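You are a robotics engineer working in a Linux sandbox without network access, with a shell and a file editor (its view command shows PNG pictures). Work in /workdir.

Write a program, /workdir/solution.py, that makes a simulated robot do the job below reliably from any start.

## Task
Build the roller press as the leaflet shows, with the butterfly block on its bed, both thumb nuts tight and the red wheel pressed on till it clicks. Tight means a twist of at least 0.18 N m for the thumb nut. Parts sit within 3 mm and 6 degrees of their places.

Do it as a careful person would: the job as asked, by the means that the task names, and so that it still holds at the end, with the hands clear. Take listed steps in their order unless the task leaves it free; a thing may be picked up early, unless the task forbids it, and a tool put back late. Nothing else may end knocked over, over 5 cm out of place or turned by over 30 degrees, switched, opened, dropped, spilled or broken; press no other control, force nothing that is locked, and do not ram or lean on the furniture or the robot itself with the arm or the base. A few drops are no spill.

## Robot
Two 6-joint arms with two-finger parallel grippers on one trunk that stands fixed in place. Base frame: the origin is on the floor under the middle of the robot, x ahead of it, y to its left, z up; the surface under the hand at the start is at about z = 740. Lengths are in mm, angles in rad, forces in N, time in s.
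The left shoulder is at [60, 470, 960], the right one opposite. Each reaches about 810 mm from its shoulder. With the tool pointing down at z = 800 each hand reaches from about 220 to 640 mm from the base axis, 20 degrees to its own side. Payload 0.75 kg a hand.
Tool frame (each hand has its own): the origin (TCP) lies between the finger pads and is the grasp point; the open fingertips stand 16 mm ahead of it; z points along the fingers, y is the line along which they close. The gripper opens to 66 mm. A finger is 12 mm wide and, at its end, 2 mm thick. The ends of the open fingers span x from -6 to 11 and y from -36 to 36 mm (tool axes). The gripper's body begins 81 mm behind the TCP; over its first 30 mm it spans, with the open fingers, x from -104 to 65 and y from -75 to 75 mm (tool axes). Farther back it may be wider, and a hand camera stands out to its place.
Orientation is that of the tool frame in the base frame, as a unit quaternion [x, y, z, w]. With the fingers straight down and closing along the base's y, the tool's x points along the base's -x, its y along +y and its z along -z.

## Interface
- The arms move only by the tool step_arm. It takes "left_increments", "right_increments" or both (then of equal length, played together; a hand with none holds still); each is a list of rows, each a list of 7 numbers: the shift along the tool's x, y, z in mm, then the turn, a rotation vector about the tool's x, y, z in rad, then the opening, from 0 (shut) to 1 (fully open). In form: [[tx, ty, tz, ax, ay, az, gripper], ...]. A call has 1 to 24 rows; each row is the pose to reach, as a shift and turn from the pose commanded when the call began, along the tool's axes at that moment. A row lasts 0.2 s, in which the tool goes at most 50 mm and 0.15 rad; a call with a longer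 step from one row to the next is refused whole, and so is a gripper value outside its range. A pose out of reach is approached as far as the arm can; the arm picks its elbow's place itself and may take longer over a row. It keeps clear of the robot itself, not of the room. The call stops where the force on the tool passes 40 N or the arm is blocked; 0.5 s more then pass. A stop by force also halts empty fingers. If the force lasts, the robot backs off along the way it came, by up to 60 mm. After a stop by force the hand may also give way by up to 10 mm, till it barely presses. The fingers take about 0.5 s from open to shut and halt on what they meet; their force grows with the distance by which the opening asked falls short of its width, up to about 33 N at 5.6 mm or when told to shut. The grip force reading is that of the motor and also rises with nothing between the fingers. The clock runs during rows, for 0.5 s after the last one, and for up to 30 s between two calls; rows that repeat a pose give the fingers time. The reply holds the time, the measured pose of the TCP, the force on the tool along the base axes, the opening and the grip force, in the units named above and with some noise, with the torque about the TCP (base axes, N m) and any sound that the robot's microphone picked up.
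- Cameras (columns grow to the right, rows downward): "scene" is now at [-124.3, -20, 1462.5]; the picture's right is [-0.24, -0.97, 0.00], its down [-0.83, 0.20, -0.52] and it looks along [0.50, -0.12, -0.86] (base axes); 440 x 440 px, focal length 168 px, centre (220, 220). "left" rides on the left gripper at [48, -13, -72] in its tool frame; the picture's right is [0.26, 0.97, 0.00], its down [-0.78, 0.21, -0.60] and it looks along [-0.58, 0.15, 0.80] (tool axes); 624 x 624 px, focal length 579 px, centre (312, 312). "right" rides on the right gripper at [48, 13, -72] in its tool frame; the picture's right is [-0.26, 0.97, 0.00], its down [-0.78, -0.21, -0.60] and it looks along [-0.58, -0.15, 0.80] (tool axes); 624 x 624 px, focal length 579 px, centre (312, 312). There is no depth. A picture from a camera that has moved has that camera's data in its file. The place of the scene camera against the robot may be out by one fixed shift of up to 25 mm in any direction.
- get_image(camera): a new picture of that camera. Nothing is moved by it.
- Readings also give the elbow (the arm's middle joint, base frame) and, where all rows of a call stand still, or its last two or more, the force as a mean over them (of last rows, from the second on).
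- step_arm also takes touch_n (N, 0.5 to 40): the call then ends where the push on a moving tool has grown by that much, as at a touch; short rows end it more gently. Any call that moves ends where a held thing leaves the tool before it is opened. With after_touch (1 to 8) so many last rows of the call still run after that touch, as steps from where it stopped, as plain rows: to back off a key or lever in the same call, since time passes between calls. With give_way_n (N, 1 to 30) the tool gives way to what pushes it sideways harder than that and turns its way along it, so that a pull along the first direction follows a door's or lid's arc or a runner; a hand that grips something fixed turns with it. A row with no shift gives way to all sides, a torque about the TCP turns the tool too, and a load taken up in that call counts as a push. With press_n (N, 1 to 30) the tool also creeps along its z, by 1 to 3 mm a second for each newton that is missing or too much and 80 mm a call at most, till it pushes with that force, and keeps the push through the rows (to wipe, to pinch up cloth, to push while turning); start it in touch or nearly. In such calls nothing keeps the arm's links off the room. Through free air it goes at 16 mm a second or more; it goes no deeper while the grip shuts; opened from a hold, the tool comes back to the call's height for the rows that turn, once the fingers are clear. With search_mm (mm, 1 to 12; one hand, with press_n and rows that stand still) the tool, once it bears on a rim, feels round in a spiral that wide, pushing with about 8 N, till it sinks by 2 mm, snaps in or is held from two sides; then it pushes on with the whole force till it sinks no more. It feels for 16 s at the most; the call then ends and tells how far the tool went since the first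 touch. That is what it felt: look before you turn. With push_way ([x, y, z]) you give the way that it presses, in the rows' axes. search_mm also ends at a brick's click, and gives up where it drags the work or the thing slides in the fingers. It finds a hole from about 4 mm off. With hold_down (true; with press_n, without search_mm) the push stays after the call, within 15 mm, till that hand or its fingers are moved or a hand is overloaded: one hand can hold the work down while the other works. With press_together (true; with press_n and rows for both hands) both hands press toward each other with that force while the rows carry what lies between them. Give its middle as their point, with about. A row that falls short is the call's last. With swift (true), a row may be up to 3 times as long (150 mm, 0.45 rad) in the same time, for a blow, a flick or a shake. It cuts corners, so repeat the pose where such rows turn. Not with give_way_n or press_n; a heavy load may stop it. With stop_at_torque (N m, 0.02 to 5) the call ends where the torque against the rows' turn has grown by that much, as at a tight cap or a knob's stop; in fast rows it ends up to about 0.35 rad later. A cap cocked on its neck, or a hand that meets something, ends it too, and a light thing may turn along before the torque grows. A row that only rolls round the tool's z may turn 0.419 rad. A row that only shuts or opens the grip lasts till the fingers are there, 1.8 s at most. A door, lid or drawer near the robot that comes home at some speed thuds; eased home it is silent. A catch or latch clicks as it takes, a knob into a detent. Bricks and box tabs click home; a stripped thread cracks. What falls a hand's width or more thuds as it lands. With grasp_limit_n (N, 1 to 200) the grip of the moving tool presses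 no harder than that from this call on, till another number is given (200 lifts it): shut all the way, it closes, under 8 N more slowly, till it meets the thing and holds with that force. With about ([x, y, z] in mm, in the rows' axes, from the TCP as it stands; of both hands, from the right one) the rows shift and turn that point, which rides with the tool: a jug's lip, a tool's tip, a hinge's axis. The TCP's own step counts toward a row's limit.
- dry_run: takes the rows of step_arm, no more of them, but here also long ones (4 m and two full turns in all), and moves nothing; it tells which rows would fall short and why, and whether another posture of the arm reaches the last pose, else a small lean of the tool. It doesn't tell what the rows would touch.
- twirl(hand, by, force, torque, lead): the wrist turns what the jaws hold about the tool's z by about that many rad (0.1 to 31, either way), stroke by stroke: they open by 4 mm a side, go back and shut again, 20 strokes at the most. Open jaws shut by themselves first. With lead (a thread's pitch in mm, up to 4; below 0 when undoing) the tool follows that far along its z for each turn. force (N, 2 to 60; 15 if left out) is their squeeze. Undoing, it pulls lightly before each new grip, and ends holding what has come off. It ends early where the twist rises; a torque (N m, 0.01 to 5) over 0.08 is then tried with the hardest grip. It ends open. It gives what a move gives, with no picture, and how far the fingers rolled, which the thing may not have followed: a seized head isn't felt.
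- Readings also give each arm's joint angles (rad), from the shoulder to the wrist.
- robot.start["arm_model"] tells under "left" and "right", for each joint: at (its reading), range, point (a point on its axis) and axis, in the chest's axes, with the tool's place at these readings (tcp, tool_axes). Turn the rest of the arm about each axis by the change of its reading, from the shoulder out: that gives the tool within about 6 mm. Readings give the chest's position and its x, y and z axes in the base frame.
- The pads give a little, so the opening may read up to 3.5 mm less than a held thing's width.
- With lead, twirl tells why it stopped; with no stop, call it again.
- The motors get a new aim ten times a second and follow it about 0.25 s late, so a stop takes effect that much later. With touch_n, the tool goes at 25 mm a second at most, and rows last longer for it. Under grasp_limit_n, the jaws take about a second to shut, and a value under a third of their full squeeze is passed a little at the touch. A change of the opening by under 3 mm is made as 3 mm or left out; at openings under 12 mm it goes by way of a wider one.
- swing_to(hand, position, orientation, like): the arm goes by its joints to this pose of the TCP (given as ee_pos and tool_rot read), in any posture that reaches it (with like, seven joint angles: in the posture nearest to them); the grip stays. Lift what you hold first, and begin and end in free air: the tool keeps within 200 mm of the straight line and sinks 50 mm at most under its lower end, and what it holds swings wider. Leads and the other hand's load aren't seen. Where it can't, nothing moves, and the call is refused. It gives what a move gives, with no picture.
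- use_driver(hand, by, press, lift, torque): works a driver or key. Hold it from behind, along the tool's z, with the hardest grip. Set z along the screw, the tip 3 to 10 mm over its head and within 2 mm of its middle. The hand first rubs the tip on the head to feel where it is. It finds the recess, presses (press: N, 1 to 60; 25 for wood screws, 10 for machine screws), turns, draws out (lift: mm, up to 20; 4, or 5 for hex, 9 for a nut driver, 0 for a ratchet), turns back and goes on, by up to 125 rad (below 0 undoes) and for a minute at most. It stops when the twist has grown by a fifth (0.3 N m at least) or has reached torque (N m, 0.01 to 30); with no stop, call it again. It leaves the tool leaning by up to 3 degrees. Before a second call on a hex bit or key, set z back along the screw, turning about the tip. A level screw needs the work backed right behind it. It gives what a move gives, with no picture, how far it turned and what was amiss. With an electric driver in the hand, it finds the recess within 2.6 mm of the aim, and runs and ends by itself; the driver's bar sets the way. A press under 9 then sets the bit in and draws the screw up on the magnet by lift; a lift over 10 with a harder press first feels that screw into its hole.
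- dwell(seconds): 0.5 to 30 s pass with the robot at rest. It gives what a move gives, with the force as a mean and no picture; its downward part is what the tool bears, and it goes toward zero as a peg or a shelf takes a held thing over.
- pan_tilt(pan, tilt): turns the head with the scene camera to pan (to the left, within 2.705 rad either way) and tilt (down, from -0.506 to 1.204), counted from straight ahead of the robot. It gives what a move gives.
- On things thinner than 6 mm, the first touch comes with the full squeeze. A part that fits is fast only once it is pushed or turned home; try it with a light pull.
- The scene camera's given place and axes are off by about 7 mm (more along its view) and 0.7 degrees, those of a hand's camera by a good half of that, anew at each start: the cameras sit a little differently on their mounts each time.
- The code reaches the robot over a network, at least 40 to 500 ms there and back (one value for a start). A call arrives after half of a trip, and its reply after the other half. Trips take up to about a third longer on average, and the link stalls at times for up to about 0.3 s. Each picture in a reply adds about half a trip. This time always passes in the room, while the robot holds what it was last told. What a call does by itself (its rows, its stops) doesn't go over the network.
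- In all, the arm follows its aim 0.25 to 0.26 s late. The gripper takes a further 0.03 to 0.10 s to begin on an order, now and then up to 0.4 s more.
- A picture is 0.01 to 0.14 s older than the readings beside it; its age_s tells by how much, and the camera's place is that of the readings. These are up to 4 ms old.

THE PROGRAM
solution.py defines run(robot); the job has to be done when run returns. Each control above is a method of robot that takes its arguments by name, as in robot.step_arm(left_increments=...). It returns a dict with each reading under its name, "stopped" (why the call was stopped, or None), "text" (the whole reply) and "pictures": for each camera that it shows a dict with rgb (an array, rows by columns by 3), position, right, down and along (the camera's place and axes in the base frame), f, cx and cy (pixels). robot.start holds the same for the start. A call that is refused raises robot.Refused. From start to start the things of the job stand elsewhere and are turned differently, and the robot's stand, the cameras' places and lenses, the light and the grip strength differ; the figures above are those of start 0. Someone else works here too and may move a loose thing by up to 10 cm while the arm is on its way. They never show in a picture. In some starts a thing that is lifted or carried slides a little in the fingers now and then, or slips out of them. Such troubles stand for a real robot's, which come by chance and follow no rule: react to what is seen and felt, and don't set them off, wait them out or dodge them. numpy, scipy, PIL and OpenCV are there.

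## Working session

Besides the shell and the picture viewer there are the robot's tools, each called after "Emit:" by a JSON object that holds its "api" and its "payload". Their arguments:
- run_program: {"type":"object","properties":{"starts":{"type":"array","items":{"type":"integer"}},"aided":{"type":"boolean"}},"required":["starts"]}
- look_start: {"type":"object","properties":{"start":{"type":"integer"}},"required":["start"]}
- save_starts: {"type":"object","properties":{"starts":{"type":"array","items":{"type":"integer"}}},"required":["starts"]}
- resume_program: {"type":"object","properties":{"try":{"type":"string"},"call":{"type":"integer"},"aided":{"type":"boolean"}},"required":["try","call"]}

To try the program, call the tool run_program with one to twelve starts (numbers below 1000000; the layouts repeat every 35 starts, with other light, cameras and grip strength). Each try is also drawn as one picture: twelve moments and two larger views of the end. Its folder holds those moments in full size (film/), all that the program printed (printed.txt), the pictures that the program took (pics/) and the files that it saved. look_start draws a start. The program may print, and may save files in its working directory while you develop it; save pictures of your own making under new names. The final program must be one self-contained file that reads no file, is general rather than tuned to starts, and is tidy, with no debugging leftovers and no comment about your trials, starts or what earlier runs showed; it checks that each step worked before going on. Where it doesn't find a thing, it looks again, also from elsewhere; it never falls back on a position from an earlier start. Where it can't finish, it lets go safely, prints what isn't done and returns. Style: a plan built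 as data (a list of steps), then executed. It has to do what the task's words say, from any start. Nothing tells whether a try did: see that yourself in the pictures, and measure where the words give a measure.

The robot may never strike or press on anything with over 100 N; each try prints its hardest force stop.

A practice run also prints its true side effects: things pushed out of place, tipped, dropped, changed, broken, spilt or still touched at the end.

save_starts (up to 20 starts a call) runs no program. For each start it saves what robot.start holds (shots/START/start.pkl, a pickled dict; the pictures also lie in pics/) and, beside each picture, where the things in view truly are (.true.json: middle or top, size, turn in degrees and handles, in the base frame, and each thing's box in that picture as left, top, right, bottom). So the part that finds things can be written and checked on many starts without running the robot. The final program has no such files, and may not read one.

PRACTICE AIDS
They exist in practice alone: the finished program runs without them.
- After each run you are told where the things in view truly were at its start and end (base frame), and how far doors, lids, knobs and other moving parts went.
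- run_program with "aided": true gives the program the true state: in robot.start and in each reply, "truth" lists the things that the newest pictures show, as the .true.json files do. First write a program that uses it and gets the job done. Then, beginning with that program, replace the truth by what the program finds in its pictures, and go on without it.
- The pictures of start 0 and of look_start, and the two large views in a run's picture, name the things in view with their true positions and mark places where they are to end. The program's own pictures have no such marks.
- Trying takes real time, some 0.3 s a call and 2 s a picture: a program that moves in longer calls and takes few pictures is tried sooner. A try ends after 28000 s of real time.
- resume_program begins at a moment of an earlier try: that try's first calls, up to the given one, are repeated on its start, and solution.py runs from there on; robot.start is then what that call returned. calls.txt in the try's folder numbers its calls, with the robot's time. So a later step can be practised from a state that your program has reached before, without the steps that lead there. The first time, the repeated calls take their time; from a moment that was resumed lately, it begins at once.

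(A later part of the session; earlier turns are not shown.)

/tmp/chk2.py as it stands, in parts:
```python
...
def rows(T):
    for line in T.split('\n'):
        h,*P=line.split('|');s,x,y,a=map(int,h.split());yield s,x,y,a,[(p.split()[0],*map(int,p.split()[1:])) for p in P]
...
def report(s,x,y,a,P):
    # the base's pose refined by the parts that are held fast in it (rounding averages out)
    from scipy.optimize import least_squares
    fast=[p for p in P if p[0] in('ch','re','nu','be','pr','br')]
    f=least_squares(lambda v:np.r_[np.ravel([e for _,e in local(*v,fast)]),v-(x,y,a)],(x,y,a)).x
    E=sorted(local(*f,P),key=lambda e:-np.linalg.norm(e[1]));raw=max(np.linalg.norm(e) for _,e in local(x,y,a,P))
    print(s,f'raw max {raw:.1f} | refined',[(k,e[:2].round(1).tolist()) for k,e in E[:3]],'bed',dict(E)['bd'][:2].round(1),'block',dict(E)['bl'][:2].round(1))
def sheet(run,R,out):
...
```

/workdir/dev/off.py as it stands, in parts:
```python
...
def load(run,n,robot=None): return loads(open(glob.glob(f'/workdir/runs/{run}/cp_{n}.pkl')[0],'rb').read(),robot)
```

Emit:
{"api": "run_program", "payload": {"starts": [234,235,236,237,238,239,240,241,242,243,244], "aided": false}}

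```text
start 234: the program ran to its end; ended at 2033 s after 1215 calls; force stops 0; side effects: none; picture: runs/037_start234/film.png
truly, at the start (base frame, mm): press base middle [508.0, -49.0, 805.0], turned 57.0 degrees; slotted cheek middle [552.0, 320.0, 796.0], turned -90.0 degrees; brass bearing middle [330.0, 354.0, 756.0], turned -90.0 degrees; pressure block middle [384.0, -397.0, 759.0], turned -118.0 degrees; bed rest middle [577.0, 160.0, 777.0], turned -90.0 degrees; slotted cheek middle [552.0, 255.0, 796.0], turned -90.0 degrees; brass bearing middle [322.0, 233.0, 756.0], turned 127.0 degrees; pressure block middle [354.0, -173.0, 753.0], turned -26.0 degrees; bed rest middle [522.0, 160.0, 777.0], turned -90.0 degrees; drive roller middle [457.0, 252.0, 761.0], turned 180.0 degrees; top roller middle [397.0, 270.0, 761.0], turned -179.0 degrees; press bed middle [480.0, -255.0, 759.0], turned -96.0 degrees; butterfly printing block middle [556.0, -458.0, 753.0], turned -11.0 degrees; press bridge middle [497.0, -332.0, 758.0], turned 0.0 degrees; thumb nut middle [435.0, -506.0, 747.0], turned -115.0 degrees; thumb nut middle [477.0, -419.0, 753.0], turned -17.0 degrees
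truly, at the end (base frame, mm): press base middle [337.0, -38.0, 805.0], turned 98.0 degrees; slotted cheek middle [343.0, -85.0, 800.0], turned 98.0 degrees; brass bearing middle [330.0, 8.0, 786.0], turned -83.0 degrees; pressure block middle [330.0, 8.0, 835.0], turned 98.0 degrees; bed rest middle [386.0, -31.0, 781.0], turned -82.0 degrees; slotted cheek middle [330.0, 9.0, 800.0], turned 97.0 degrees; bed rest middle [287.0, -44.0, 781.0], turned 98.0 degrees; drive roller middle [334.0, -21.0, 790.0], turned -160.0 degrees; top roller middle [336.0, -39.0, 828.0], turned -175.0 degrees; press bed middle [337.0, -37.0, 811.0], turned 98.0 degrees; butterfly printing block middle [392.0, -29.0, 820.0], turned 98.0 degrees; press bridge middle [337.0, -38.0, 855.0], turned 98.0 degrees; thumb nut middle [311.0, 27.0, 867.0], turned 77.0 degrees; thumb nut middle [362.0, -103.0, 867.0], turned 18.0 degrees; hand wheel middle [324.0, 54.0, 790.0], turned -172.0 degrees; fittings board middle [452.0, -330.0, 746.0], turned -90.0 degrees
Trying again: the thumb nut lies otherwise than it seemed
Trying again: the thumb nut lies otherwise than it seemed
The press is built.

start 235: the program ran to its end; ended at 2158 s after 1182 calls; force stops 0; side effects: none; picture: runs/037_start235/film.png
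truly, at the start (base frame, mm): press base middle [544.0, -81.0, 805.0], turned 77.0 degrees; slotted cheek middle [542.0, 351.0, 796.0], turned -88.0 degrees; brass bearing middle [342.0, 362.0, 756.0], turned -139.0 degrees; pressure block middle [410.0, -173.0, 753.0], turned 136.0 degrees; bed rest middle [573.0, 192.0, 777.0], turned -88.0 degrees; slotted cheek middle [544.0, 286.0, 796.0], turned -88.0 degrees; brass bearing middle [310.0, 139.0, 756.0], turned 90.0 degrees; pressure block middle [338.0, -250.0, 759.0], turned 33.0 degrees; bed rest middle [518.0, 190.0, 777.0], turned -88.0 degrees; drive roller middle [450.0, 279.0, 761.0], turned -179.0 degrees; top roller middle [389.0, 295.0, 761.0], turned -177.0 degrees; press bed middle [497.0, -245.0, 759.0], turned -90.0 degrees; butterfly printing block middle [610.0, -408.0, 752.0], turned -57.0 degrees; press bridge middle [497.0, -332.0, 758.0], turned 0.0 degrees; thumb nut middle [393.0, -467.0, 751.0], turned -139.0 degrees; thumb nut middle [489.0, -517.0, 747.0], turned -170.0 degrees
truly, at the end (base frame, mm): press base middle [337.0, -21.0, 805.0], turned 85.0 degrees; slotted cheek middle [333.0, -68.0, 800.0], turned 85.0 degrees; bed rest middle [387.0, -25.0, 781.0], turned -95.0 degrees; slotted cheek middle [341.0, 26.0, 800.0], turned -95.0 degrees; brass bearing middle [340.0, 26.0, 786.0], turned 85.0 degrees; bed rest middle [287.0, -17.0, 781.0], turned -95.0 degrees; drive roller middle [338.0, -4.0, 790.0], turned -5.0 degrees; top roller middle [336.0, -22.0, 828.0], turned 3.0 degrees; press bed middle [338.0, -20.0, 811.0], turned 85.0 degrees; butterfly printing block middle [393.0, -25.0, 820.0], turned 85.0 degrees; press bridge middle [337.0, -21.0, 855.0],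 turned 85.0 degrees; thumb nut middle [347.0, -90.0, 867.0], turned 139.0 degrees; thumb nut middle [327.0, 48.0, 867.0], turned 58.0 degrees; hand wheel middle [344.0, 71.0, 790.0], turned 175.0 degrees; fittings board middle [452.0, -330.0, 746.0], turned -90.0 degrees; roller board middle [445.0, 257.0, 747.0], turned -88.0 degrees
The press is built.

start 236: the program ran to its end; ended at 2189 s after 1220 calls; force stops 0; side effects: none; picture: runs/037_start236/film.png
truly, at the start (base frame, mm): press base middle [464.0, -58.0, 805.0], turned 164.0 degrees; slotted cheek middle [502.0, 270.0, 796.0], turned -90.0 degrees; brass bearing middle [276.0, 254.0, 756.0], turned -156.0 degrees; pressure block middle [456.0, -531.0, 753.0], turned -22.0 degrees; bed rest middle [527.0, 110.0, 777.0], turned -90.0 degrees; slotted cheek middle [502.0, 205.0, 796.0], turned -90.0 degrees; brass bearing middle [284.0, 302.0, 756.0], turned -8.0 degrees; pressure block middle [402.0, -500.0, 759.0], turned 105.0 degrees; bed rest middle [472.0, 110.0, 777.0], turned -90.0 degrees; drive roller middle [407.0, 202.0, 761.0], turned 180.0 degrees; top roller middle [347.0, 220.0, 761.0], turned -179.0 degrees; press bed middle [423.0, -254.0, 753.0], turned 88.0 degrees; butterfly printing block middle [550.0, -504.0, 753.0], turned 85.0 degrees; press bridge middle [447.0, -382.0, 758.0], turned 0.0 degrees; thumb nut middle [294.0, -224.0, 747.0], turned -62.0 degrees; thumb nut middle [387.0, -546.0, 747.0], turned -62.0 degrees
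truly, at the end (base frame, mm): press base middle [303.0, -47.0, 805.0], turned 86.0 degrees; slotted cheek middle [300.0, -94.0, 800.0], turned 86.0 degrees; pressure block middle [307.0, 1.0, 835.0], turned 86.0 degrees; bed rest middle [353.0, -50.0, 781.0], turned -94.0 degrees; slotted cheek middle [306.0, 1.0, 800.0], turned -94.0 degrees; brass bearing middle [306.0, 1.0, 786.0], turned 86.0 degrees; bed rest middle [253.0, -43.0, 781.0], turned -94.0 degrees; drive roller middle [303.0, -29.0, 790.0], turned -4.0 degrees; top roller middle [303.0, -46.0, 828.0], turned 179.0 degrees; press bed middle [303.0, -46.0, 811.0], turned 86.0 degrees; butterfly printing block middle [359.0, -50.0, 820.0], turned 86.0 degrees; press bridge middle [304.0, -46.0, 855.0], turned 85.0 degrees; thumb nut middle [292.0, 22.0, 867.0], turned 176.0 degrees; thumb nut middle [314.0, -116.0, 867.0], turned 40.0 degrees; hand wheel middle [309.0, 46.0, 790.0], turned 176.0 degrees; fittings board middle [402.0, -380.0, 746.0], turned -90.0 degrees
Trying again: stopped in row 8 (left hand): the held thing left the tool; the commanded pose is now the measured one
Trying again: stopped in row 5 (right hand): the held thing left the tool; the commanded pose is now the measured one
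The press is built.

start 237: the program ran to its end; ended at 2020 s after 1409 calls; force stops 0; side effects: none; picture: runs/037_start237/film.png
truly, at the start (base frame, mm): press base middle [453.0, -51.0, 805.0], turned 142.0 degrees; slotted cheek middle [552.0, 320.0, 796.0], turned -90.0 degrees; pressure block middle [423.0, -517.0, 753.0], turned 124.0 degrees; bed rest middle [577.0, 160.0, 777.0], turned -90.0 degrees; slotted cheek middle [552.0, 255.0, 796.0], turned -90.0 degrees; brass bearing middle [333.0, 181.0, 756.0], turned -94.0 degrees; pressure block middle [375.0, -372.0, 759.0], turned -125.0 degrees; bed rest middle [522.0, 160.0, 777.0], turned -90.0 degrees; drive roller middle [457.0, 252.0, 761.0], turned 179.0 degrees; top roller middle [397.0, 270.0, 761.0], turned -179.0 degrees; press bed middle [495.0, -230.0, 759.0], turned -91.0 degrees; butterfly printing block middle [603.0, -406.0, 752.0], turned -73.0 degrees; press bridge middle [493.0, -317.0, 758.0], turned -1.0 degrees; thumb nut middle [362.0, -239.0, 753.0], turned -46.0 degrees; hand wheel middle [392.0, 146.0, 771.0], turned 166.0 degrees; roller board middle [452.0, 230.0, 747.0], turned -90.0 degrees
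truly, at the end (base frame, mm): press base middle [353.0, -30.0, 805.0], turned 121.0 degrees; slotted cheek middle [377.0, -70.0, 800.0], turned 121.0 degrees; pressure block middle [329.0, 10.0, 835.0], turned -59.0 degrees; bed rest middle [395.0, -4.0, 781.0], turned -59.0 degrees; slotted cheek middle [329.0, 11.0, 800.0], turned 121.0 degrees; brass bearing middle [329.0, 11.0, 786.0], turned -59.0 degrees; bed rest middle [310.0, -55.0, 781.0], turned 121.0 degrees; drive roller middle [344.0, -14.0, 790.0], turned -149.0 degrees; top roller middle [353.0, -30.0, 828.0], turned -149.0 degrees; press bed middle [353.0, -30.0, 811.0], turned 121.0 degrees; butterfly printing block middle [400.0, -1.0, 820.0], turned 121.0 degrees; press bridge middle [353.0, -30.0, 855.0], turned 121.0 degrees; thumb nut middle [401.0, -80.0, 867.0], turned 56.0 degrees; thumb nut middle [304.0, 20.0, 867.0], turned -163.0 degrees; hand wheel middle [306.0, 50.0, 790.0], turned -149.0 degrees; fittings board middle [448.0, -314.0, 746.0], turned -91.0 degrees
Trying again: the pressure block does not sit right
Trying again: a pose is out of reach
The press is built.

start 238: the program ran to its end; ended at 1886 s after 1302 calls; force stops 1, the hardest at 40 N; side effects: none; picture: runs/037_start238/film.png
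truly, at the start (base frame, mm): press base middle [424.0, -57.0, 805.0], turned -42.0 degrees; slotted cheek middle [540.0, 328.0, 796.0], turned -87.0 degrees; brass bearing middle [310.0, 344.0, 756.0], turned -57.0 degrees; pressure block middle [434.0, -514.0, 753.0], turned 73.0 degrees; bed rest middle [574.0, 169.0, 777.0], turned -87.0 degrees; slotted cheek middle [544.0, 263.0, 796.0], turned -87.0 degrees; brass bearing middle [297.0, 298.0, 756.0], turned -75.0 degrees; pressure block middle [354.0, -414.0, 759.0], turned -62.0 degrees; bed rest middle [519.0, 166.0, 777.0], turned -87.0 degrees; drive roller middle [449.0, 254.0, 761.0], turned -177.0 degrees; top roller middle [388.0, 268.0, 761.0], turned -176.0 degrees; press bed middle [471.0, -231.0, 759.0], turned -88.0 degrees; butterfly printing block middle [643.0, -462.0, 747.0], turned 36.0 degrees; press bridge middle [475.0, -318.0, 758.0], turned 2.0 degrees; thumb nut middle [342.0, -241.0, 753.0], turned -80.0 degrees; thumb nut middle [507.0, -495.0, 747.0], turned -8.0 degrees
truly, at the end (base frame, mm): press base middle [340.0, -37.0, 805.0], turned -63.0 degrees; slotted cheek middle [318.0, 5.0, 800.0], turned -63.0 degrees; bed rest middle [296.0, -60.0, 781.0], turned -63.0 degrees; slotted cheek middle [361.0, -79.0, 800.0], turned -63.0 degrees; brass bearing middle [318.0, 4.0, 786.0], turned -63.0 degrees; press bed middle [341.0, -37.0, 811.0], turned -63.0 degrees; butterfly printing block middle [292.0, -62.0, 820.0], turned -63.0 degrees; press bridge middle [340.0, -38.0, 855.0], turned 117.0 degrees; thumb nut middle [295.0, 16.0, 867.0], turned -1.0 degrees; thumb nut middle [385.0, -91.0, 867.0], turned -120.0 degrees; hand wheel middle [381.0, -119.0, 790.0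], turned 27.0 degrees; fittings board middle [430.0, -318.0, 746.0], turned -88.0 degrees; roller board middle [446.0, 232.0, 747.0], turned -87.0 degrees
Trying again: stopped in row 14 (left hand): the force on the tool passed its limit at 40 N (the readings are from after the stop); the commanded pose is now the measured one
Trying again: the bed rest does not go in
Trying again: stopped in row 5 (right hand): the held thing left the tool; the commanded pose is now the measured one
The press is built.

start 239: the program ran to its end; ended at 1940 s after 1192 calls; force stops 0; side effects: none; picture: runs/037_start239/film.png
truly, at the start (base frame, mm): press base middle [423.0, -56.0, 805.0], turned 79.0 degrees; slotted cheek middle [552.0, 320.0, 796.0], turned -90.0 degrees; brass bearing middle [293.0, 185.0, 753.0], turned 89.0 degrees; pressure block middle [353.0, -387.0, 759.0], turned -6.0 degrees; bed rest middle [577.0, 160.0, 777.0], turned -90.0 degrees; slotted cheek middle [552.0, 255.0, 796.0], turned -90.0 degrees; brass bearing middle [479.0, 144.0, 756.0], turned 90.0 degrees; pressure block middle [509.0, -496.0, 753.0], turned -94.0 degrees; bed rest middle [522.0, 160.0, 777.0], turned -90.0 degrees; drive roller middle [457.0, 252.0, 761.0], turned 179.0 degrees; top roller middle [397.0, 270.0, 761.0], turned -180.0 degrees; press bed middle [507.0, -238.0, 759.0], turned -92.0 degrees; butterfly printing block middle [564.0, -472.0, 750.0], turned 105.0 degrees; press bridge middle [503.0, -325.0, 758.0], turned -2.0 degrees; thumb nut middle [427.0, -442.0, 753.0], turned -151.0 degrees; thumb nut middle [363.0, -434.0, 753.0], turned -178.0 degrees
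truly, at the end (base frame, mm): press base middle [331.0, -27.0, 805.0], turned 91.0 degrees; slotted cheek middle [332.0, -75.0, 800.0], turned 91.0 degrees; brass bearing middle [330.0, 20.0, 786.0], turned 91.0 degrees; bed rest middle [381.0, -26.0, 781.0], turned -89.0 degrees; slotted cheek middle [330.0, 20.0, 800.0], turned -89.0 degrees; bed rest middle [281.0, -28.0, 781.0], turned -89.0 degrees; drive roller middle [331.0, -11.0, 790.0], turned 1.0 degrees; top roller middle [331.0, -27.0, 828.0], turned -178.0 degrees; press bed middle [332.0, -27.0, 811.0], turned 91.0 degrees; butterfly printing block middle [388.0, -25.0, 820.0], turned 91.0 degrees; press bridge middle [331.0, -28.0, 855.0], turned 91.0 degrees; thumb nut middle [313.0, 40.0, 867.0], turned 77.0 degrees; thumb nut middle [348.0, -95.0, 867.0], turned -152.0 degrees; hand wheel middle [329.0, 64.0, 790.0], turned -179.0 degrees; fittings board middle [458.0, -321.0, 746.0], turned -92.0 degrees; roller board middle [453.0, 230.0, 747.0], turned -90.0 degrees
The press is built.

start 240: the program ran to its end; ended at 2910 s after 1436 calls; force stops 0; side effects: none; picture: runs/037_start240/film.png
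truly, at the start (base frame, mm): press base middle [490.0, -120.0, 805.0], turned 110.0 degrees; slotted cheek middle [545.0, 221.0, 796.0], turned -91.0 degrees; brass bearing middle [317.0, 2.0, 754.0], turned 165.0 degrees; pressure block middle [407.0, -312.0, 759.0], turned -149.0 degrees; bed rest middle [567.0, 61.0, 777.0], turned -91.0 degrees; slotted cheek middle [544.0, 156.0, 796.0], turned -91.0 degrees; brass bearing middle [374.0, 267.0, 754.0], turned -96.0 degrees; pressure block middle [466.0, -569.0, 750.0], turned -96.0 degrees; bed rest middle [512.0, 62.0, 777.0], turned -91.0 degrees; drive roller middle [449.0, 155.0, 761.0], turned 178.0 degrees; top roller middle [389.0, 174.0, 761.0], turned 179.0 degrees; press bed middle [523.0, -336.0, 759.0], turned -91.0 degrees; butterfly printing block middle [553.0, -532.0, 753.0], turned -81.0 degrees; press bridge middle [521.0, -423.0, 758.0], turned -1.0 degrees; thumb nut middle [397.0, -499.0, 753.0], turned 72.0 degrees; thumb nut middle [364.0, -542.0, 753.0], turned 104.0 degrees
truly, at the end (base frame, mm): press base middle [343.0, -134.0, 805.0], turned 80.0 degrees; slotted cheek middle [335.0, -181.0, 800.0], turned -100.0 degrees; brass bearing middle [351.0, -87.0, 786.0], turned 80.0 degrees; bed rest middle [393.0, -143.0, 781.0], turned 80.0 degrees; slotted cheek middle [352.0, -87.0, 800.0], turned -100.0 degrees; bed rest middle [294.0, -125.0, 781.0], turned -100.0 degrees; drive roller middle [346.0, -117.0, 790.0], turned 170.0 degrees; top roller middle [343.0, -132.0, 828.0], turned -10.0 degrees; press bed middle [344.0, -134.0, 811.0], turned 80.0 degrees; butterfly printing block middle [399.0, -143.0, 820.0], turned 80.0 degrees; press bridge middle [344.0, -133.0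, 855.0], turned 80.0 degrees; thumb nut middle [340.0, -64.0, 867.0], turned 40.0 degrees; thumb nut middle [347.0, -204.0, 867.0], turned -47.0 degrees; hand wheel middle [359.0, -43.0, 790.0], turned 170.0 degrees; fittings board middle [476.0, -420.0, 746.0], turned -91.0 degrees; roller board middle [444.0, 133.0, 747.0], turned -91.0 degrees
Trying again: the bearing does not sit right
Trying again: a pose is out of the left arm's reach
Trying again: the pressure block does not sit right
The press is built.

start 241: the program ran to its end; ended at 1848 s after 1108 calls; force stops 0; side effects: none; picture: runs/037_start241/film.png
truly, at the start (base frame, mm): press base middle [462.0, -46.0, 805.0], turned 115.0 degrees; slotted cheek middle [502.0, 320.0, 796.0], turned -90.0 degrees; brass bearing middle [367.0, 366.0, 753.0], turned -47.0 degrees; pressure block middle [290.0, -397.0, 759.0], turned -87.0 degrees; bed rest middle [527.0, 160.0, 777.0], turned -90.0 degrees; slotted cheek middle [502.0, 255.0, 796.0], turned -90.0 degrees; brass bearing middle [458.0, 363.0, 754.0], turned 16.0 degrees; pressure block middle [335.0, -346.0, 759.0], turned -166.0 degrees; bed rest middle [472.0, 160.0, 777.0], turned -90.0 degrees; drive roller middle [407.0, 252.0, 761.0], turned 179.0 degrees; top roller middle [347.0, 270.0, 761.0], turned -179.0 degrees; press bed middle [401.0, -218.0, 757.0], turned -102.0 degrees; butterfly printing block middle [630.0, -355.0, 747.0], turned -147.0 degrees; press bridge middle [447.0, -332.0, 758.0], turned 0.0 degrees; thumb nut middle [320.0, -518.0, 747.0], turned 40.0 degrees; thumb nut middle [462.0, -506.0, 747.0], turned 71.0 degrees
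truly, at the end (base frame, mm): press base middle [309.0, -19.0, 805.0], turned 114.0 degrees; slotted cheek middle [328.0, -63.0, 800.0], turned -66.0 degrees; bed rest middle [355.0, 1.0, 781.0], turned 114.0 degrees; slotted cheek middle [291.0, 23.0, 800.0], turned 113.0 degrees; brass bearing middle [291.0, 24.0, 786.0], turned 113.0 degrees; pressure block middle [291.0, 24.0, 835.0], turned -67.0 degrees; bed rest middle [264.0, -39.0, 781.0], turned -66.0 degrees; drive roller middle [302.0, -2.0, 790.0], turned -157.0 degrees; top roller middle [309.0, -18.0, 828.0], turned -154.0 degrees; press bed middle [309.0, -19.0, 811.0], turned 114.0 degrees; butterfly printing block middle [360.0, 3.0, 820.0], turned 114.0 degrees; press bridge middle [310.0, -19.0, 855.0], turned 114.0 degrees; thumb nut middle [351.0, -75.0, 867.0], turned -144.0 degrees; thumb nut middle [267.0, 37.0, 867.0], turned 41.0 degrees; hand wheel middle [273.0, 67.0, 790.0], turned -157.0 degrees; fittings board middle [402.0, -330.0, 746.0], turned -90.0 degrees
Trying again: the drive roller does not sit right
Trying again: the bed rest lies otherwise than it seemed
Trying again: the bed does not sit right
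The press is built.

start 242: the program ran to its end; ended at 2053 s after 1205 calls; force stops 0; side effects: none; picture: runs/037_start242/film.png
truly, at the start (base frame, mm): press base middle [518.0, -41.0, 805.0], turned -105.0 degrees; slotted cheek middle [581.0, 319.0, 796.0], turned -101.0 degrees; brass bearing middle [327.0, 233.0, 756.0], turned 157.0 degrees; pressure block middle [340.0, -336.0, 759.0], turned -85.0 degrees; bed rest middle [574.0, 157.0, 777.0], turned -101.0 degrees; slotted cheek middle [568.0, 255.0, 796.0], turned -101.0 degrees; brass bearing middle [439.0, 119.0, 754.0], turned 151.0 degrees; pressure block middle [396.0, -173.0, 753.0], turned 76.0 degrees; bed rest middle [520.0, 168.0, 777.0], turned -101.0 degrees; drive roller middle [475.0, 271.0, 761.0], turned 168.0 degrees; top roller middle [419.0, 300.0, 761.0], turned 169.0 degrees; press bed middle [526.0, -221.0, 758.0], turned 65.0 degrees; butterfly printing block middle [575.0, -464.0, 751.0], turned 94.0 degrees; press bridge middle [497.0, -332.0, 758.0], turned 0.0 degrees; thumb nut middle [340.0, -292.0, 753.0], turned 65.0 degrees; thumb nut middle [383.0, -522.0, 747.0], turned 121.0 degrees
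truly, at the end (base frame, mm): press base middle [337.0, -29.0, 805.0], turned 103.0 degrees; slotted cheek middle [327.0, 18.0, 800.0], turned -78.0 degrees; bed rest middle [386.0, -18.0, 781.0], turned -77.0 degrees; slotted cheek middle [348.0, -75.0, 800.0], turned -77.0 degrees; brass bearing middle [327.0, 17.0, 786.0], turned 102.0 degrees; bed rest middle [289.0, -40.0, 781.0], turned 103.0 degrees; drive roller middle [334.0, -12.0, 790.0], turned -168.0 degrees; press bed middle [339.0, -28.0, 811.0], turned 103.0 degrees; butterfly printing block middle [394.0, -16.0, 820.0], turned 102.0 degrees; press bridge middle [338.0, -28.0, 855.0], turned 103.0 degrees; thumb nut middle [368.0, -91.0, 867.0], turned 142.0 degrees; thumb nut middle [307.0, 34.0, 867.0], turned -152.0 degrees; hand wheel middle [319.0, 61.0, 790.0], turned -168.0 degrees; fittings board middle [452.0, -330.0, 746.0], turned -90.0 degrees; roller board middle [465.0, 250.0, 747.0], turned -101.0 degrees
Trying again: stopped in row 6 (right hand): the held thing left the tool; the commanded pose is now the measured one
Trying again: the butterfly block is not where it was
The press is built.

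start 243: the program ran to its end; ended at 2169 s after 1370 calls; force stops 0; side effects: none; picture: runs/037_start243/film.png
truly, at the start (base frame, mm): press base middle [474.0, -56.0, 805.0], turned -136.0 degrees; slotted cheek middle [545.0, 319.0, 796.0], turned -93.0 degrees; brass bearing middle [301.0, 266.0, 756.0], turned -137.0 degrees; pressure block middle [350.0, -465.0, 756.0], turned 157.0 degrees; bed rest middle [562.0, 157.0, 777.0], turned -93.0 degrees; slotted cheek middle [542.0, 254.0, 796.0], turned -93.0 degrees; brass bearing middle [365.0, 104.0, 754.0], turned 172.0 degrees; pressure block middle [503.0, -528.0, 753.0], turned -29.0 degrees; bed rest middle [507.0, 160.0, 777.0], turned -93.0 degrees; drive roller middle [447.0, 255.0, 761.0], turned 176.0 degrees; top roller middle [388.0, 276.0, 761.0], turned 178.0 degrees; press bed middle [497.0, -245.0, 759.0], turned -90.0 degrees; butterfly printing block middle [672.0, -423.0, 747.0], turned 40.0 degrees; press bridge middle [497.0, -332.0, 758.0], turned 0.0 degrees; thumb nut middle [441.0, -511.0, 747.0], turned -127.0 degrees; hand wheel middle [376.0, 153.0, 771.0], turned 163.0 degrees
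truly, at the end (base frame, mm): press base middle [314.0, -55.0, 805.0], turned -77.0 degrees; slotted cheek middle [304.0, -9.0, 800.0], turned -77.0 degrees; brass bearing middle [304.0, -10.0, 786.0], turned -77.0 degrees; bed rest middle [266.0, -67.0, 781.0], turned 103.0 degrees; slotted cheek middle [325.0, -101.0, 800.0], turned -77.0 degrees; pressure block middle [304.0, -10.0, 835.0], turned -77.0 degrees; bed rest middle [363.0, -44.0, 781.0], turned -77.0 degrees; drive roller middle [318.0, -72.0, 790.0], turned 13.0 degrees; top roller middle [314.0, -56.0, 828.0], turned -167.0 degrees; press bed middle [314.0, -57.0, 811.0], turned -77.0 degrees; butterfly printing block middle [260.0, -70.0, 820.0], turned -77.0 degrees; press bridge middle [314.0, -56.0, 855.0], turned -77.0 degrees; thumb nut middle [345.0, -118.0, 867.0], turned 31.0 degrees; thumb nut middle [284.0, 7.0, 867.0], turned -142.0 degrees; hand wheel middle [334.0, -145.0, 790.0], turned 13.0 degrees; fittings board middle [452.0, -330.0, 746.0], turned -90.0 degrees
Trying again: no bearing is to be seen
Trying again: no bearing is to be seen
Trying again: the bed does not sit right
Trying again: no clear path for the right arm
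Trying again: no clear path for the right arm
The press is built.

start 244: the program ran to its end; ended at 2006 s after 1196 calls; force stops 0; side effects: none; picture: runs/037_start244/film.png
truly, at the start (base frame, mm): press base middle [399.0, -58.0, 805.0], turned 67.0 degrees; slotted cheek middle [552.0, 320.0, 796.0], turned -90.0 degrees; brass bearing middle [291.0, 107.0, 753.0], turned 142.0 degrees; pressure block middle [347.0, -217.0, 759.0], turned 47.0 degrees; bed rest middle [577.0, 160.0, 777.0], turned -90.0 degrees; slotted cheek middle [552.0, 255.0, 796.0], turned -90.0 degrees; brass bearing middle [329.0, 170.0, 756.0], turned -15.0 degrees; pressure block middle [355.0, -491.0, 753.0], turned 173.0 degrees; bed rest middle [522.0, 160.0, 777.0], turned -90.0 degrees; drive roller middle [457.0, 252.0, 761.0], turned 179.0 degrees; top roller middle [397.0, 270.0, 761.0], turned -180.0 degrees; press bed middle [495.0, -226.0, 759.0], turned -88.0 degrees; butterfly printing block middle [603.0, -390.0, 753.0], turned -131.0 degrees; press bridge middle [497.0, -313.0, 758.0], turned 2.0 degrees; thumb nut middle [423.0, -434.0, 753.0], turned -166.0 degrees; thumb nut middle [479.0, -481.0, 747.0], turned 88.0 degrees
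truly, at the end (base frame, mm): press base middle [329.0, -31.0, 805.0], turned 96.0 degrees; slotted cheek middle [334.0, -78.0, 800.0], turned 96.0 degrees; pressure block middle [324.0, 16.0, 835.0], turned -84.0 degrees; bed rest middle [379.0, -25.0, 781.0], turned -84.0 degrees; slotted cheek middle [323.0, 16.0, 800.0], turned 96.0 degrees; brass bearing middle [323.0, 16.0, 786.0], turned -83.0 degrees; pressure block middle [334.0, -78.0, 835.0], turned -84.0 degrees; bed rest middle [280.0, -36.0, 781.0], turned 97.0 degrees; drive roller middle [326.0, -13.0, 790.0], turned -171.0 degrees; top roller middle [329.0, -31.0, 828.0], turned -174.0 degrees; press bed middle [329.0, -30.0, 811.0], turned 97.0 degrees; butterfly printing block middle [385.0, -24.0, 820.0], turned 97.0 degrees; press bridge middle [329.0, -31.0, 855.0], turned 96.0 degrees; thumb nut middle [352.0, -97.0, 867.0], turned -133.0 degrees; thumb nut middle [305.0, 35.0, 867.0], turned -96.0 degrees; hand wheel middle [317.0, 61.0, 790.0], turned 7.0 degrees
Trying again: stopped in row 5 (left hand): the held thing left the tool; the commanded pose is now the measured one
The press is built.
```

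```bash
cd /tmp && cat > chk3.py <<'EOF'
from chk2 import *
T='''234 337 -38 98|ch 343 -85 800|be 330 8 786|pr 330 8 835|re 386 -31 781|ch 330 9 800|re 287 -44 781|dr 334 -21 790|to 336 -39 828|bd 337 -37 811|bl 392 -29 820|br 337 -38 855|nu 311 27 867|nu 362 -103 867|wh 324 54 790
235 337 -21 85|ch 333 -68 800|re 387 -25 781|ch 341 26 800|be 340 26 786|re 287 -17 781|dr 338 -4 790|to 336 -22 828|bd 338 -20 811|bl 393 -25 820|br 337 -21 855|nu 347 -90 867|nu 327 48 867|wh 344 71 790
236 303 -47 86|ch 300 -94 800|pr 307 1 835|re 353 -50 781|ch 306 1 800|be 306 1 786|re 253 -43 781|dr 303 -29 790|to 303 -46 828|bd 303 -46 811|bl 359 -50 820|br 304 -46 855|nu 292 22 867|nu 314 -116 867|wh 309 46 790
237 353 -30 121|ch 377 -70 800|pr 329 10 835|re 395 -4 781|ch 329 11 800|be 329 11 786|re 310 -55 781|dr 344 -14 790|to 353 -30 828|bd 353 -30 811|bl 400 -1 820|br 353 -30 855|nu 401 -80 867|nu 304 20 867|wh 306 50 790
238 340 -37 -63|ch 318 5 800|re 296 -60 781|ch 361 -79 800|be 318 4 786|bd 341 -37 811|bl 292 -62 820|br 340 -38 855|nu 295 16 867|nu 385 -91 867|wh 381 -119 790
239 331 -27 91|ch 332 -75 800|be 330 20 786|re 381 -26 781|ch 330 20 800|re 281 -28 781|dr 331 -11 790|to 331 -27 828|bd 332 -27 811|bl 388 -25 820|br 331 -28 855|nu 313 40 867|nu 348 -95 867|wh 329 64 790
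240 343 -134 80|ch 335 -181 800|be 351 -87 786|re 393 -143 781|ch 352 -87 800|re 294 -125 781|dr 346 -117 790|to 343 -132 828|bd 344 -134 811|bl 399 -143 820|br 344 -133 855|nu 340 -64 867|nu 347 -204 867|wh 359 -43 790
241 309 -19 114|ch 328 -63 800|re 355 1 781|ch 291 23 800|be 291 24 786|pr 291 24 835|re 264 -39 781|dr 302 -2 790|to 309 -18 828|bd 309 -19 811|bl 360 3 820|br 310 -19 855|nu 351 -75 867|nu 267 37 867|wh 273 67 790
242 337 -29 103|ch 327 18 800|re 386 -18 781|ch 348 -75 800|be 327 17 786|re 289 -40 781|dr 334 -12 790|bd 339 -28 811|bl 394 -16 820|br 338 -28 855|nu 368 -91 867|nu 307 34 867|wh 319 61 790
243 314 -55 -77|ch 304 -9 800|be 304 -10 786|re 266 -67 781|ch 325 -101 800|pr 304 -10 835|re 363 -44 781|dr 318 -72 790|to 314 -56 828|bd 314 -57 811|bl 260 -70 820|br 314 -56 855|nu 345 -118 867|nu 284 7 867|wh 334 -145 790
244 329 -31 96|ch 334 -78 800|pr 324 16 835|re 379 -25 781|ch 323 16 800|be 323 16 786|pr 334 -78 835|re 280 -36 781|dr 326 -13 790|to 329 -31 828|bd 329 -30 811|bl 385 -24 820|br 329 -31 855|nu 352 -97 867|nu 305 35 867|wh 317 61 790'''
R=list(rows(T))
for r in R: report(*r)
sheet('037',R,'/tmp/end1.png')
EOF
python3 chk3.py; for s in 234 238 243; do echo == $s; tail -n 8 /workdir/runs/037_start$s/printed.txt; done
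```

```text
234 raw max 1.4 | refined [('bl', [1.2, 0.3]), ('to', [-0.9, 0.7]), ('bd', [0.9, -0.5])] bed [ 0.9 -0.5] block [1.2 0.3]
235 raw max 1.4 | refined [('bd', [1.1, -1.0]), ('to', [-1.1, 0.8]), ('dr', [-1.1, 0.3])] bed [ 1.1 -1. ] block [0.7 0.2]
236 raw max 1.4 | refined [('dr', [-0.7, 1.4]), ('br', [0.5, -0.8]), ('pr', [0.6, -0.5])] bed [0.5 0.2] block [0.4 0.4]
237 raw max 1.3 | refined [('bl', [0.5, 1.1]), ('wh', [-0.5, -0.7]), ('re', [0.5, 0.6])] bed [-0.3 -0. ] block [0.5 1.1]
238 raw max 2.3 | refined [('bl', [0.1, 2.6]), ('wh', [-1.6, -0.5]), ('bd', [0.2, 1.2])] bed [0.2 1.2] block [0.1 2.6]
239 raw max 2.2 | refined [('dr', [-1.8, -0.5]), ('wh', [-1.6, -0.0]), ('bl', [1.1, -0.7])] bed [ 0.3 -1.1] block [ 1.1 -0.7]
240 raw max 2.0 | refined [('to', [1.7, 0.7]), ('dr', [-1.2, 0.4]), ('wh', [-0.9, 0.7])] bed [-0.1 -0.6] block [0.8 0.1]
241 raw max 2.1 | refined [('to', [1.3, -0.1]), ('bl', [0.2, 1.2]), ('wh', [0.6, -1.0])] bed [0.4 0.3] block [0.2 1.2]
242 raw max 3.0 | refined [('wh', [-1.5, -1.8]), ('bd', [0.3, -1.6]), ('bl', [-0.2, -1.5])] bed [ 0.3 -1.6] block [-0.2 -1.5]
243 raw max 2.5 | refined [('bl', [2.0, 0.1]), ('wh', [-1.3, -1.0]), ('bd', [1.4, -0.7])] bed [ 1.4 -0.7] block [2.  0.1]
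244 raw max 2.3 | refined [('wh', [-0.4, 1.6]), ('re', [0.3, -0.9]), ('bd', [0.9, -0.3])] bed [ 0.9 -0.3] block [ 0.6 -0.2]
== 234
Trying again: the thumb nut lies otherwise than it seemed
Trying again: the thumb nut lies otherwise than it seemed
The press is built.
== 238
Trying again: stopped in row 14 (left hand): the force on the tool passed its limit at 40 N (the readings are from after the stop); the commanded pose is now the measured one
Trying again: the bed rest does not go in
Trying again: stopped in row 5 (right hand): the held thing left the tool; the commanded pose is now the measured one
The press is built.
== 243
Trying again: no bearing is to be seen
Trying again: no bearing is to be seen
Trying again: the bed does not sit right
Trying again: no clear path for the right arm
Trying again: no clear path for the right arm
The press is built.
```

View /tmp/end1.png

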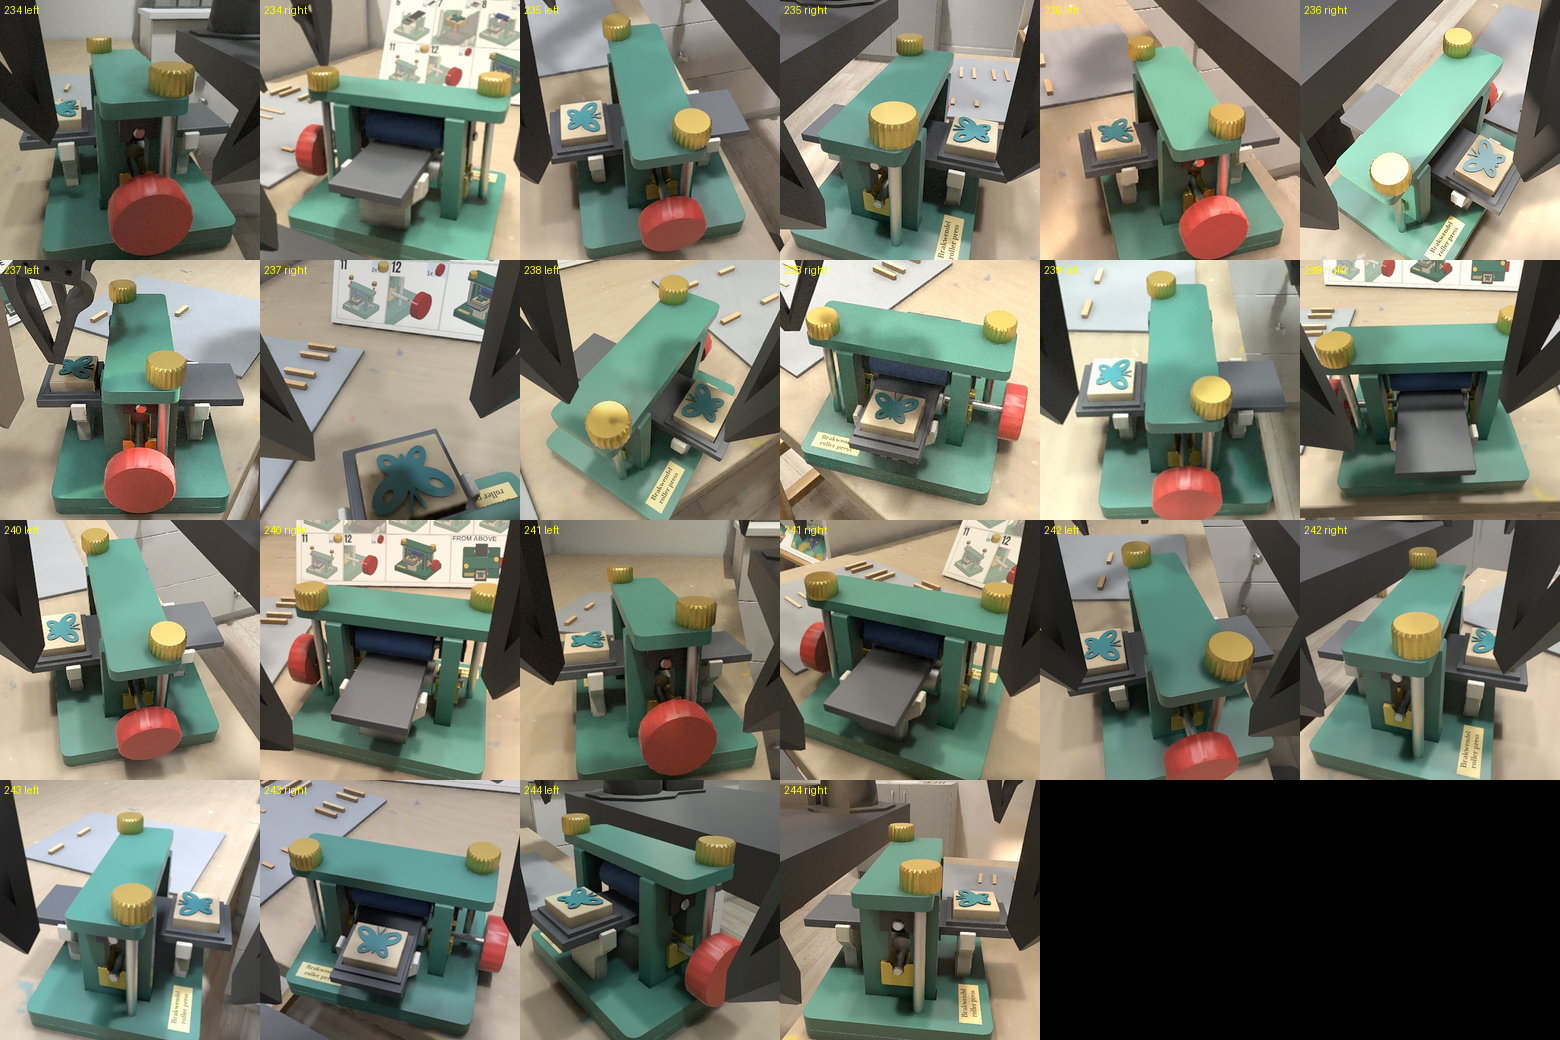

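View /workdir/runs/037_start238/film.png

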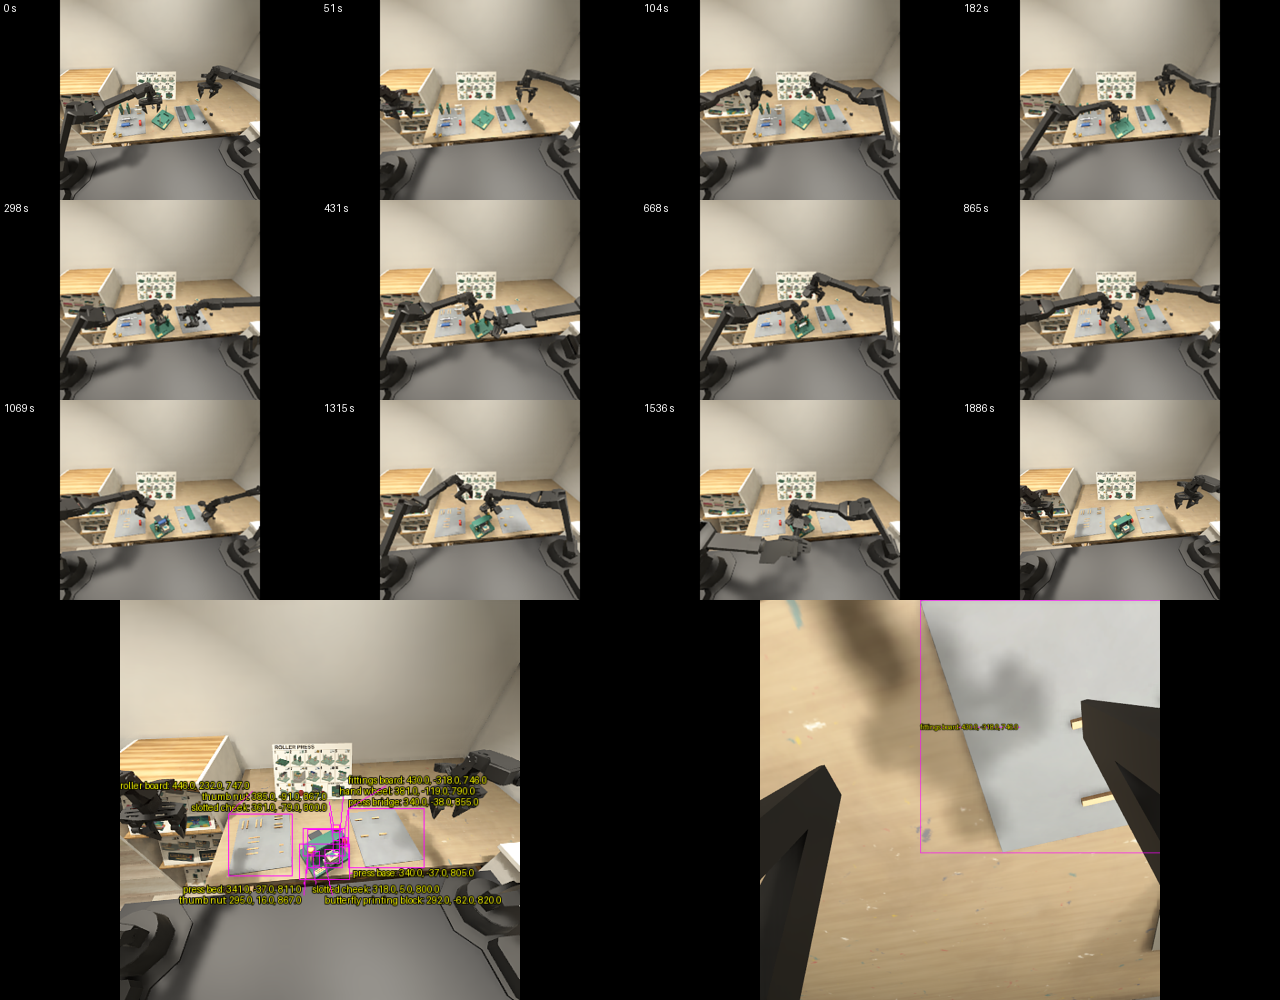

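```bash
cd /workdir; cmp solution.py bak/solution_035.py && echo unchanged; python3 -m py_compile solution.py && echo compiles; grep -nE "^(import|from) " solution.py; grep -nE "open\(|pickle|np\.load|imread|imwrite|truth|\.save\(" solution.py | head; python3 - <<'EOF'
import glob,json,numpy as np
from PIL import Image,ImageDraw
fs=sorted(glob.glob('/workdir/runs/037_start238/pics/*.png'),key=lambda f:int(f.split('/')[-1].split('_')[0]))
P=np.array([384.5,-14.3,785.]);out=[]
for f in fs:
    if 'scene' in f: continue
    d={k:np.array(v) for k,v in json.load(open(f[:-3]+'json')).items()}
    v=P-d['position'];z=v@d['along']
    if z<60: continue
    u=312+579*np.array([v@d['right'],v@d['down']])/z
    side=(d['position']-np.array([340,-37,0]))[:2]@np.array([.891,.454])
    if (u>60).all() and (u<564).all() and z<330: out.append((f,u,z,side))
good=[o for o in out if o[3]>-10]
print(len(fs),len(out),len(good))
pick=good[-8:]
sh=Image.new('RGB',(4*330,2*330))
for k,(f,u,z,s) in enumerate(pick):
    r=min(579*80/z,312);u=u.clip(r,624-r)
    im=Image.open(f).convert('RGB').crop((*(u-r).astype(int),*(u+r).astype(int))).resize((330,330),Image.LANCZOS).rotate(180)
    ImageDraw.Draw(im).text((4,4),f.split('/')[-1],fill='yellow');sh.paste(im,(k%4*330,k//4*330))
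sh.save('/tmp/rest238.png');print(fs[-1])
EOF
```

```text
unchanged
compiles
9:import contextlib
10:import functools
11:import itertools
12:import re
14:import cv2
15:import numpy as np
16:from scipy.ndimage import uniform_filter
17:from scipy.spatial import ConvexHull
18:from scipy.spatial.transform import Rotation
448 260 127
/workdir/runs/037_start238/pics/1361_right.png
```

View /tmp/rest238.png

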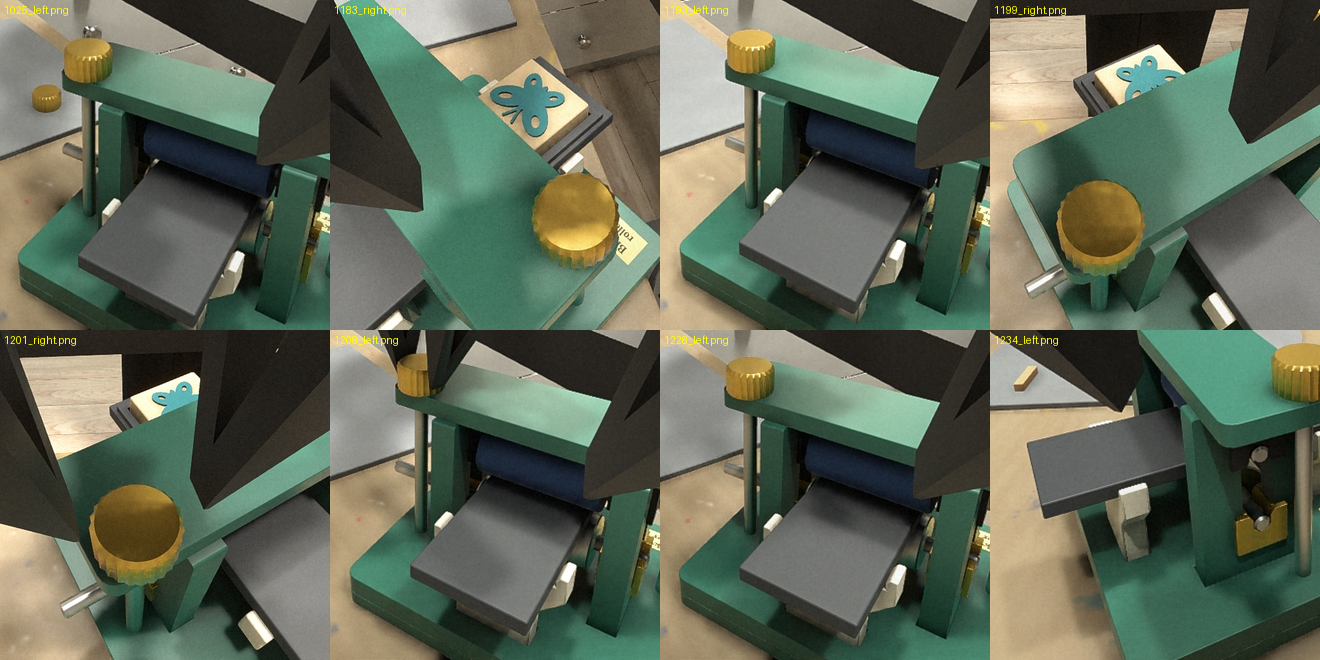

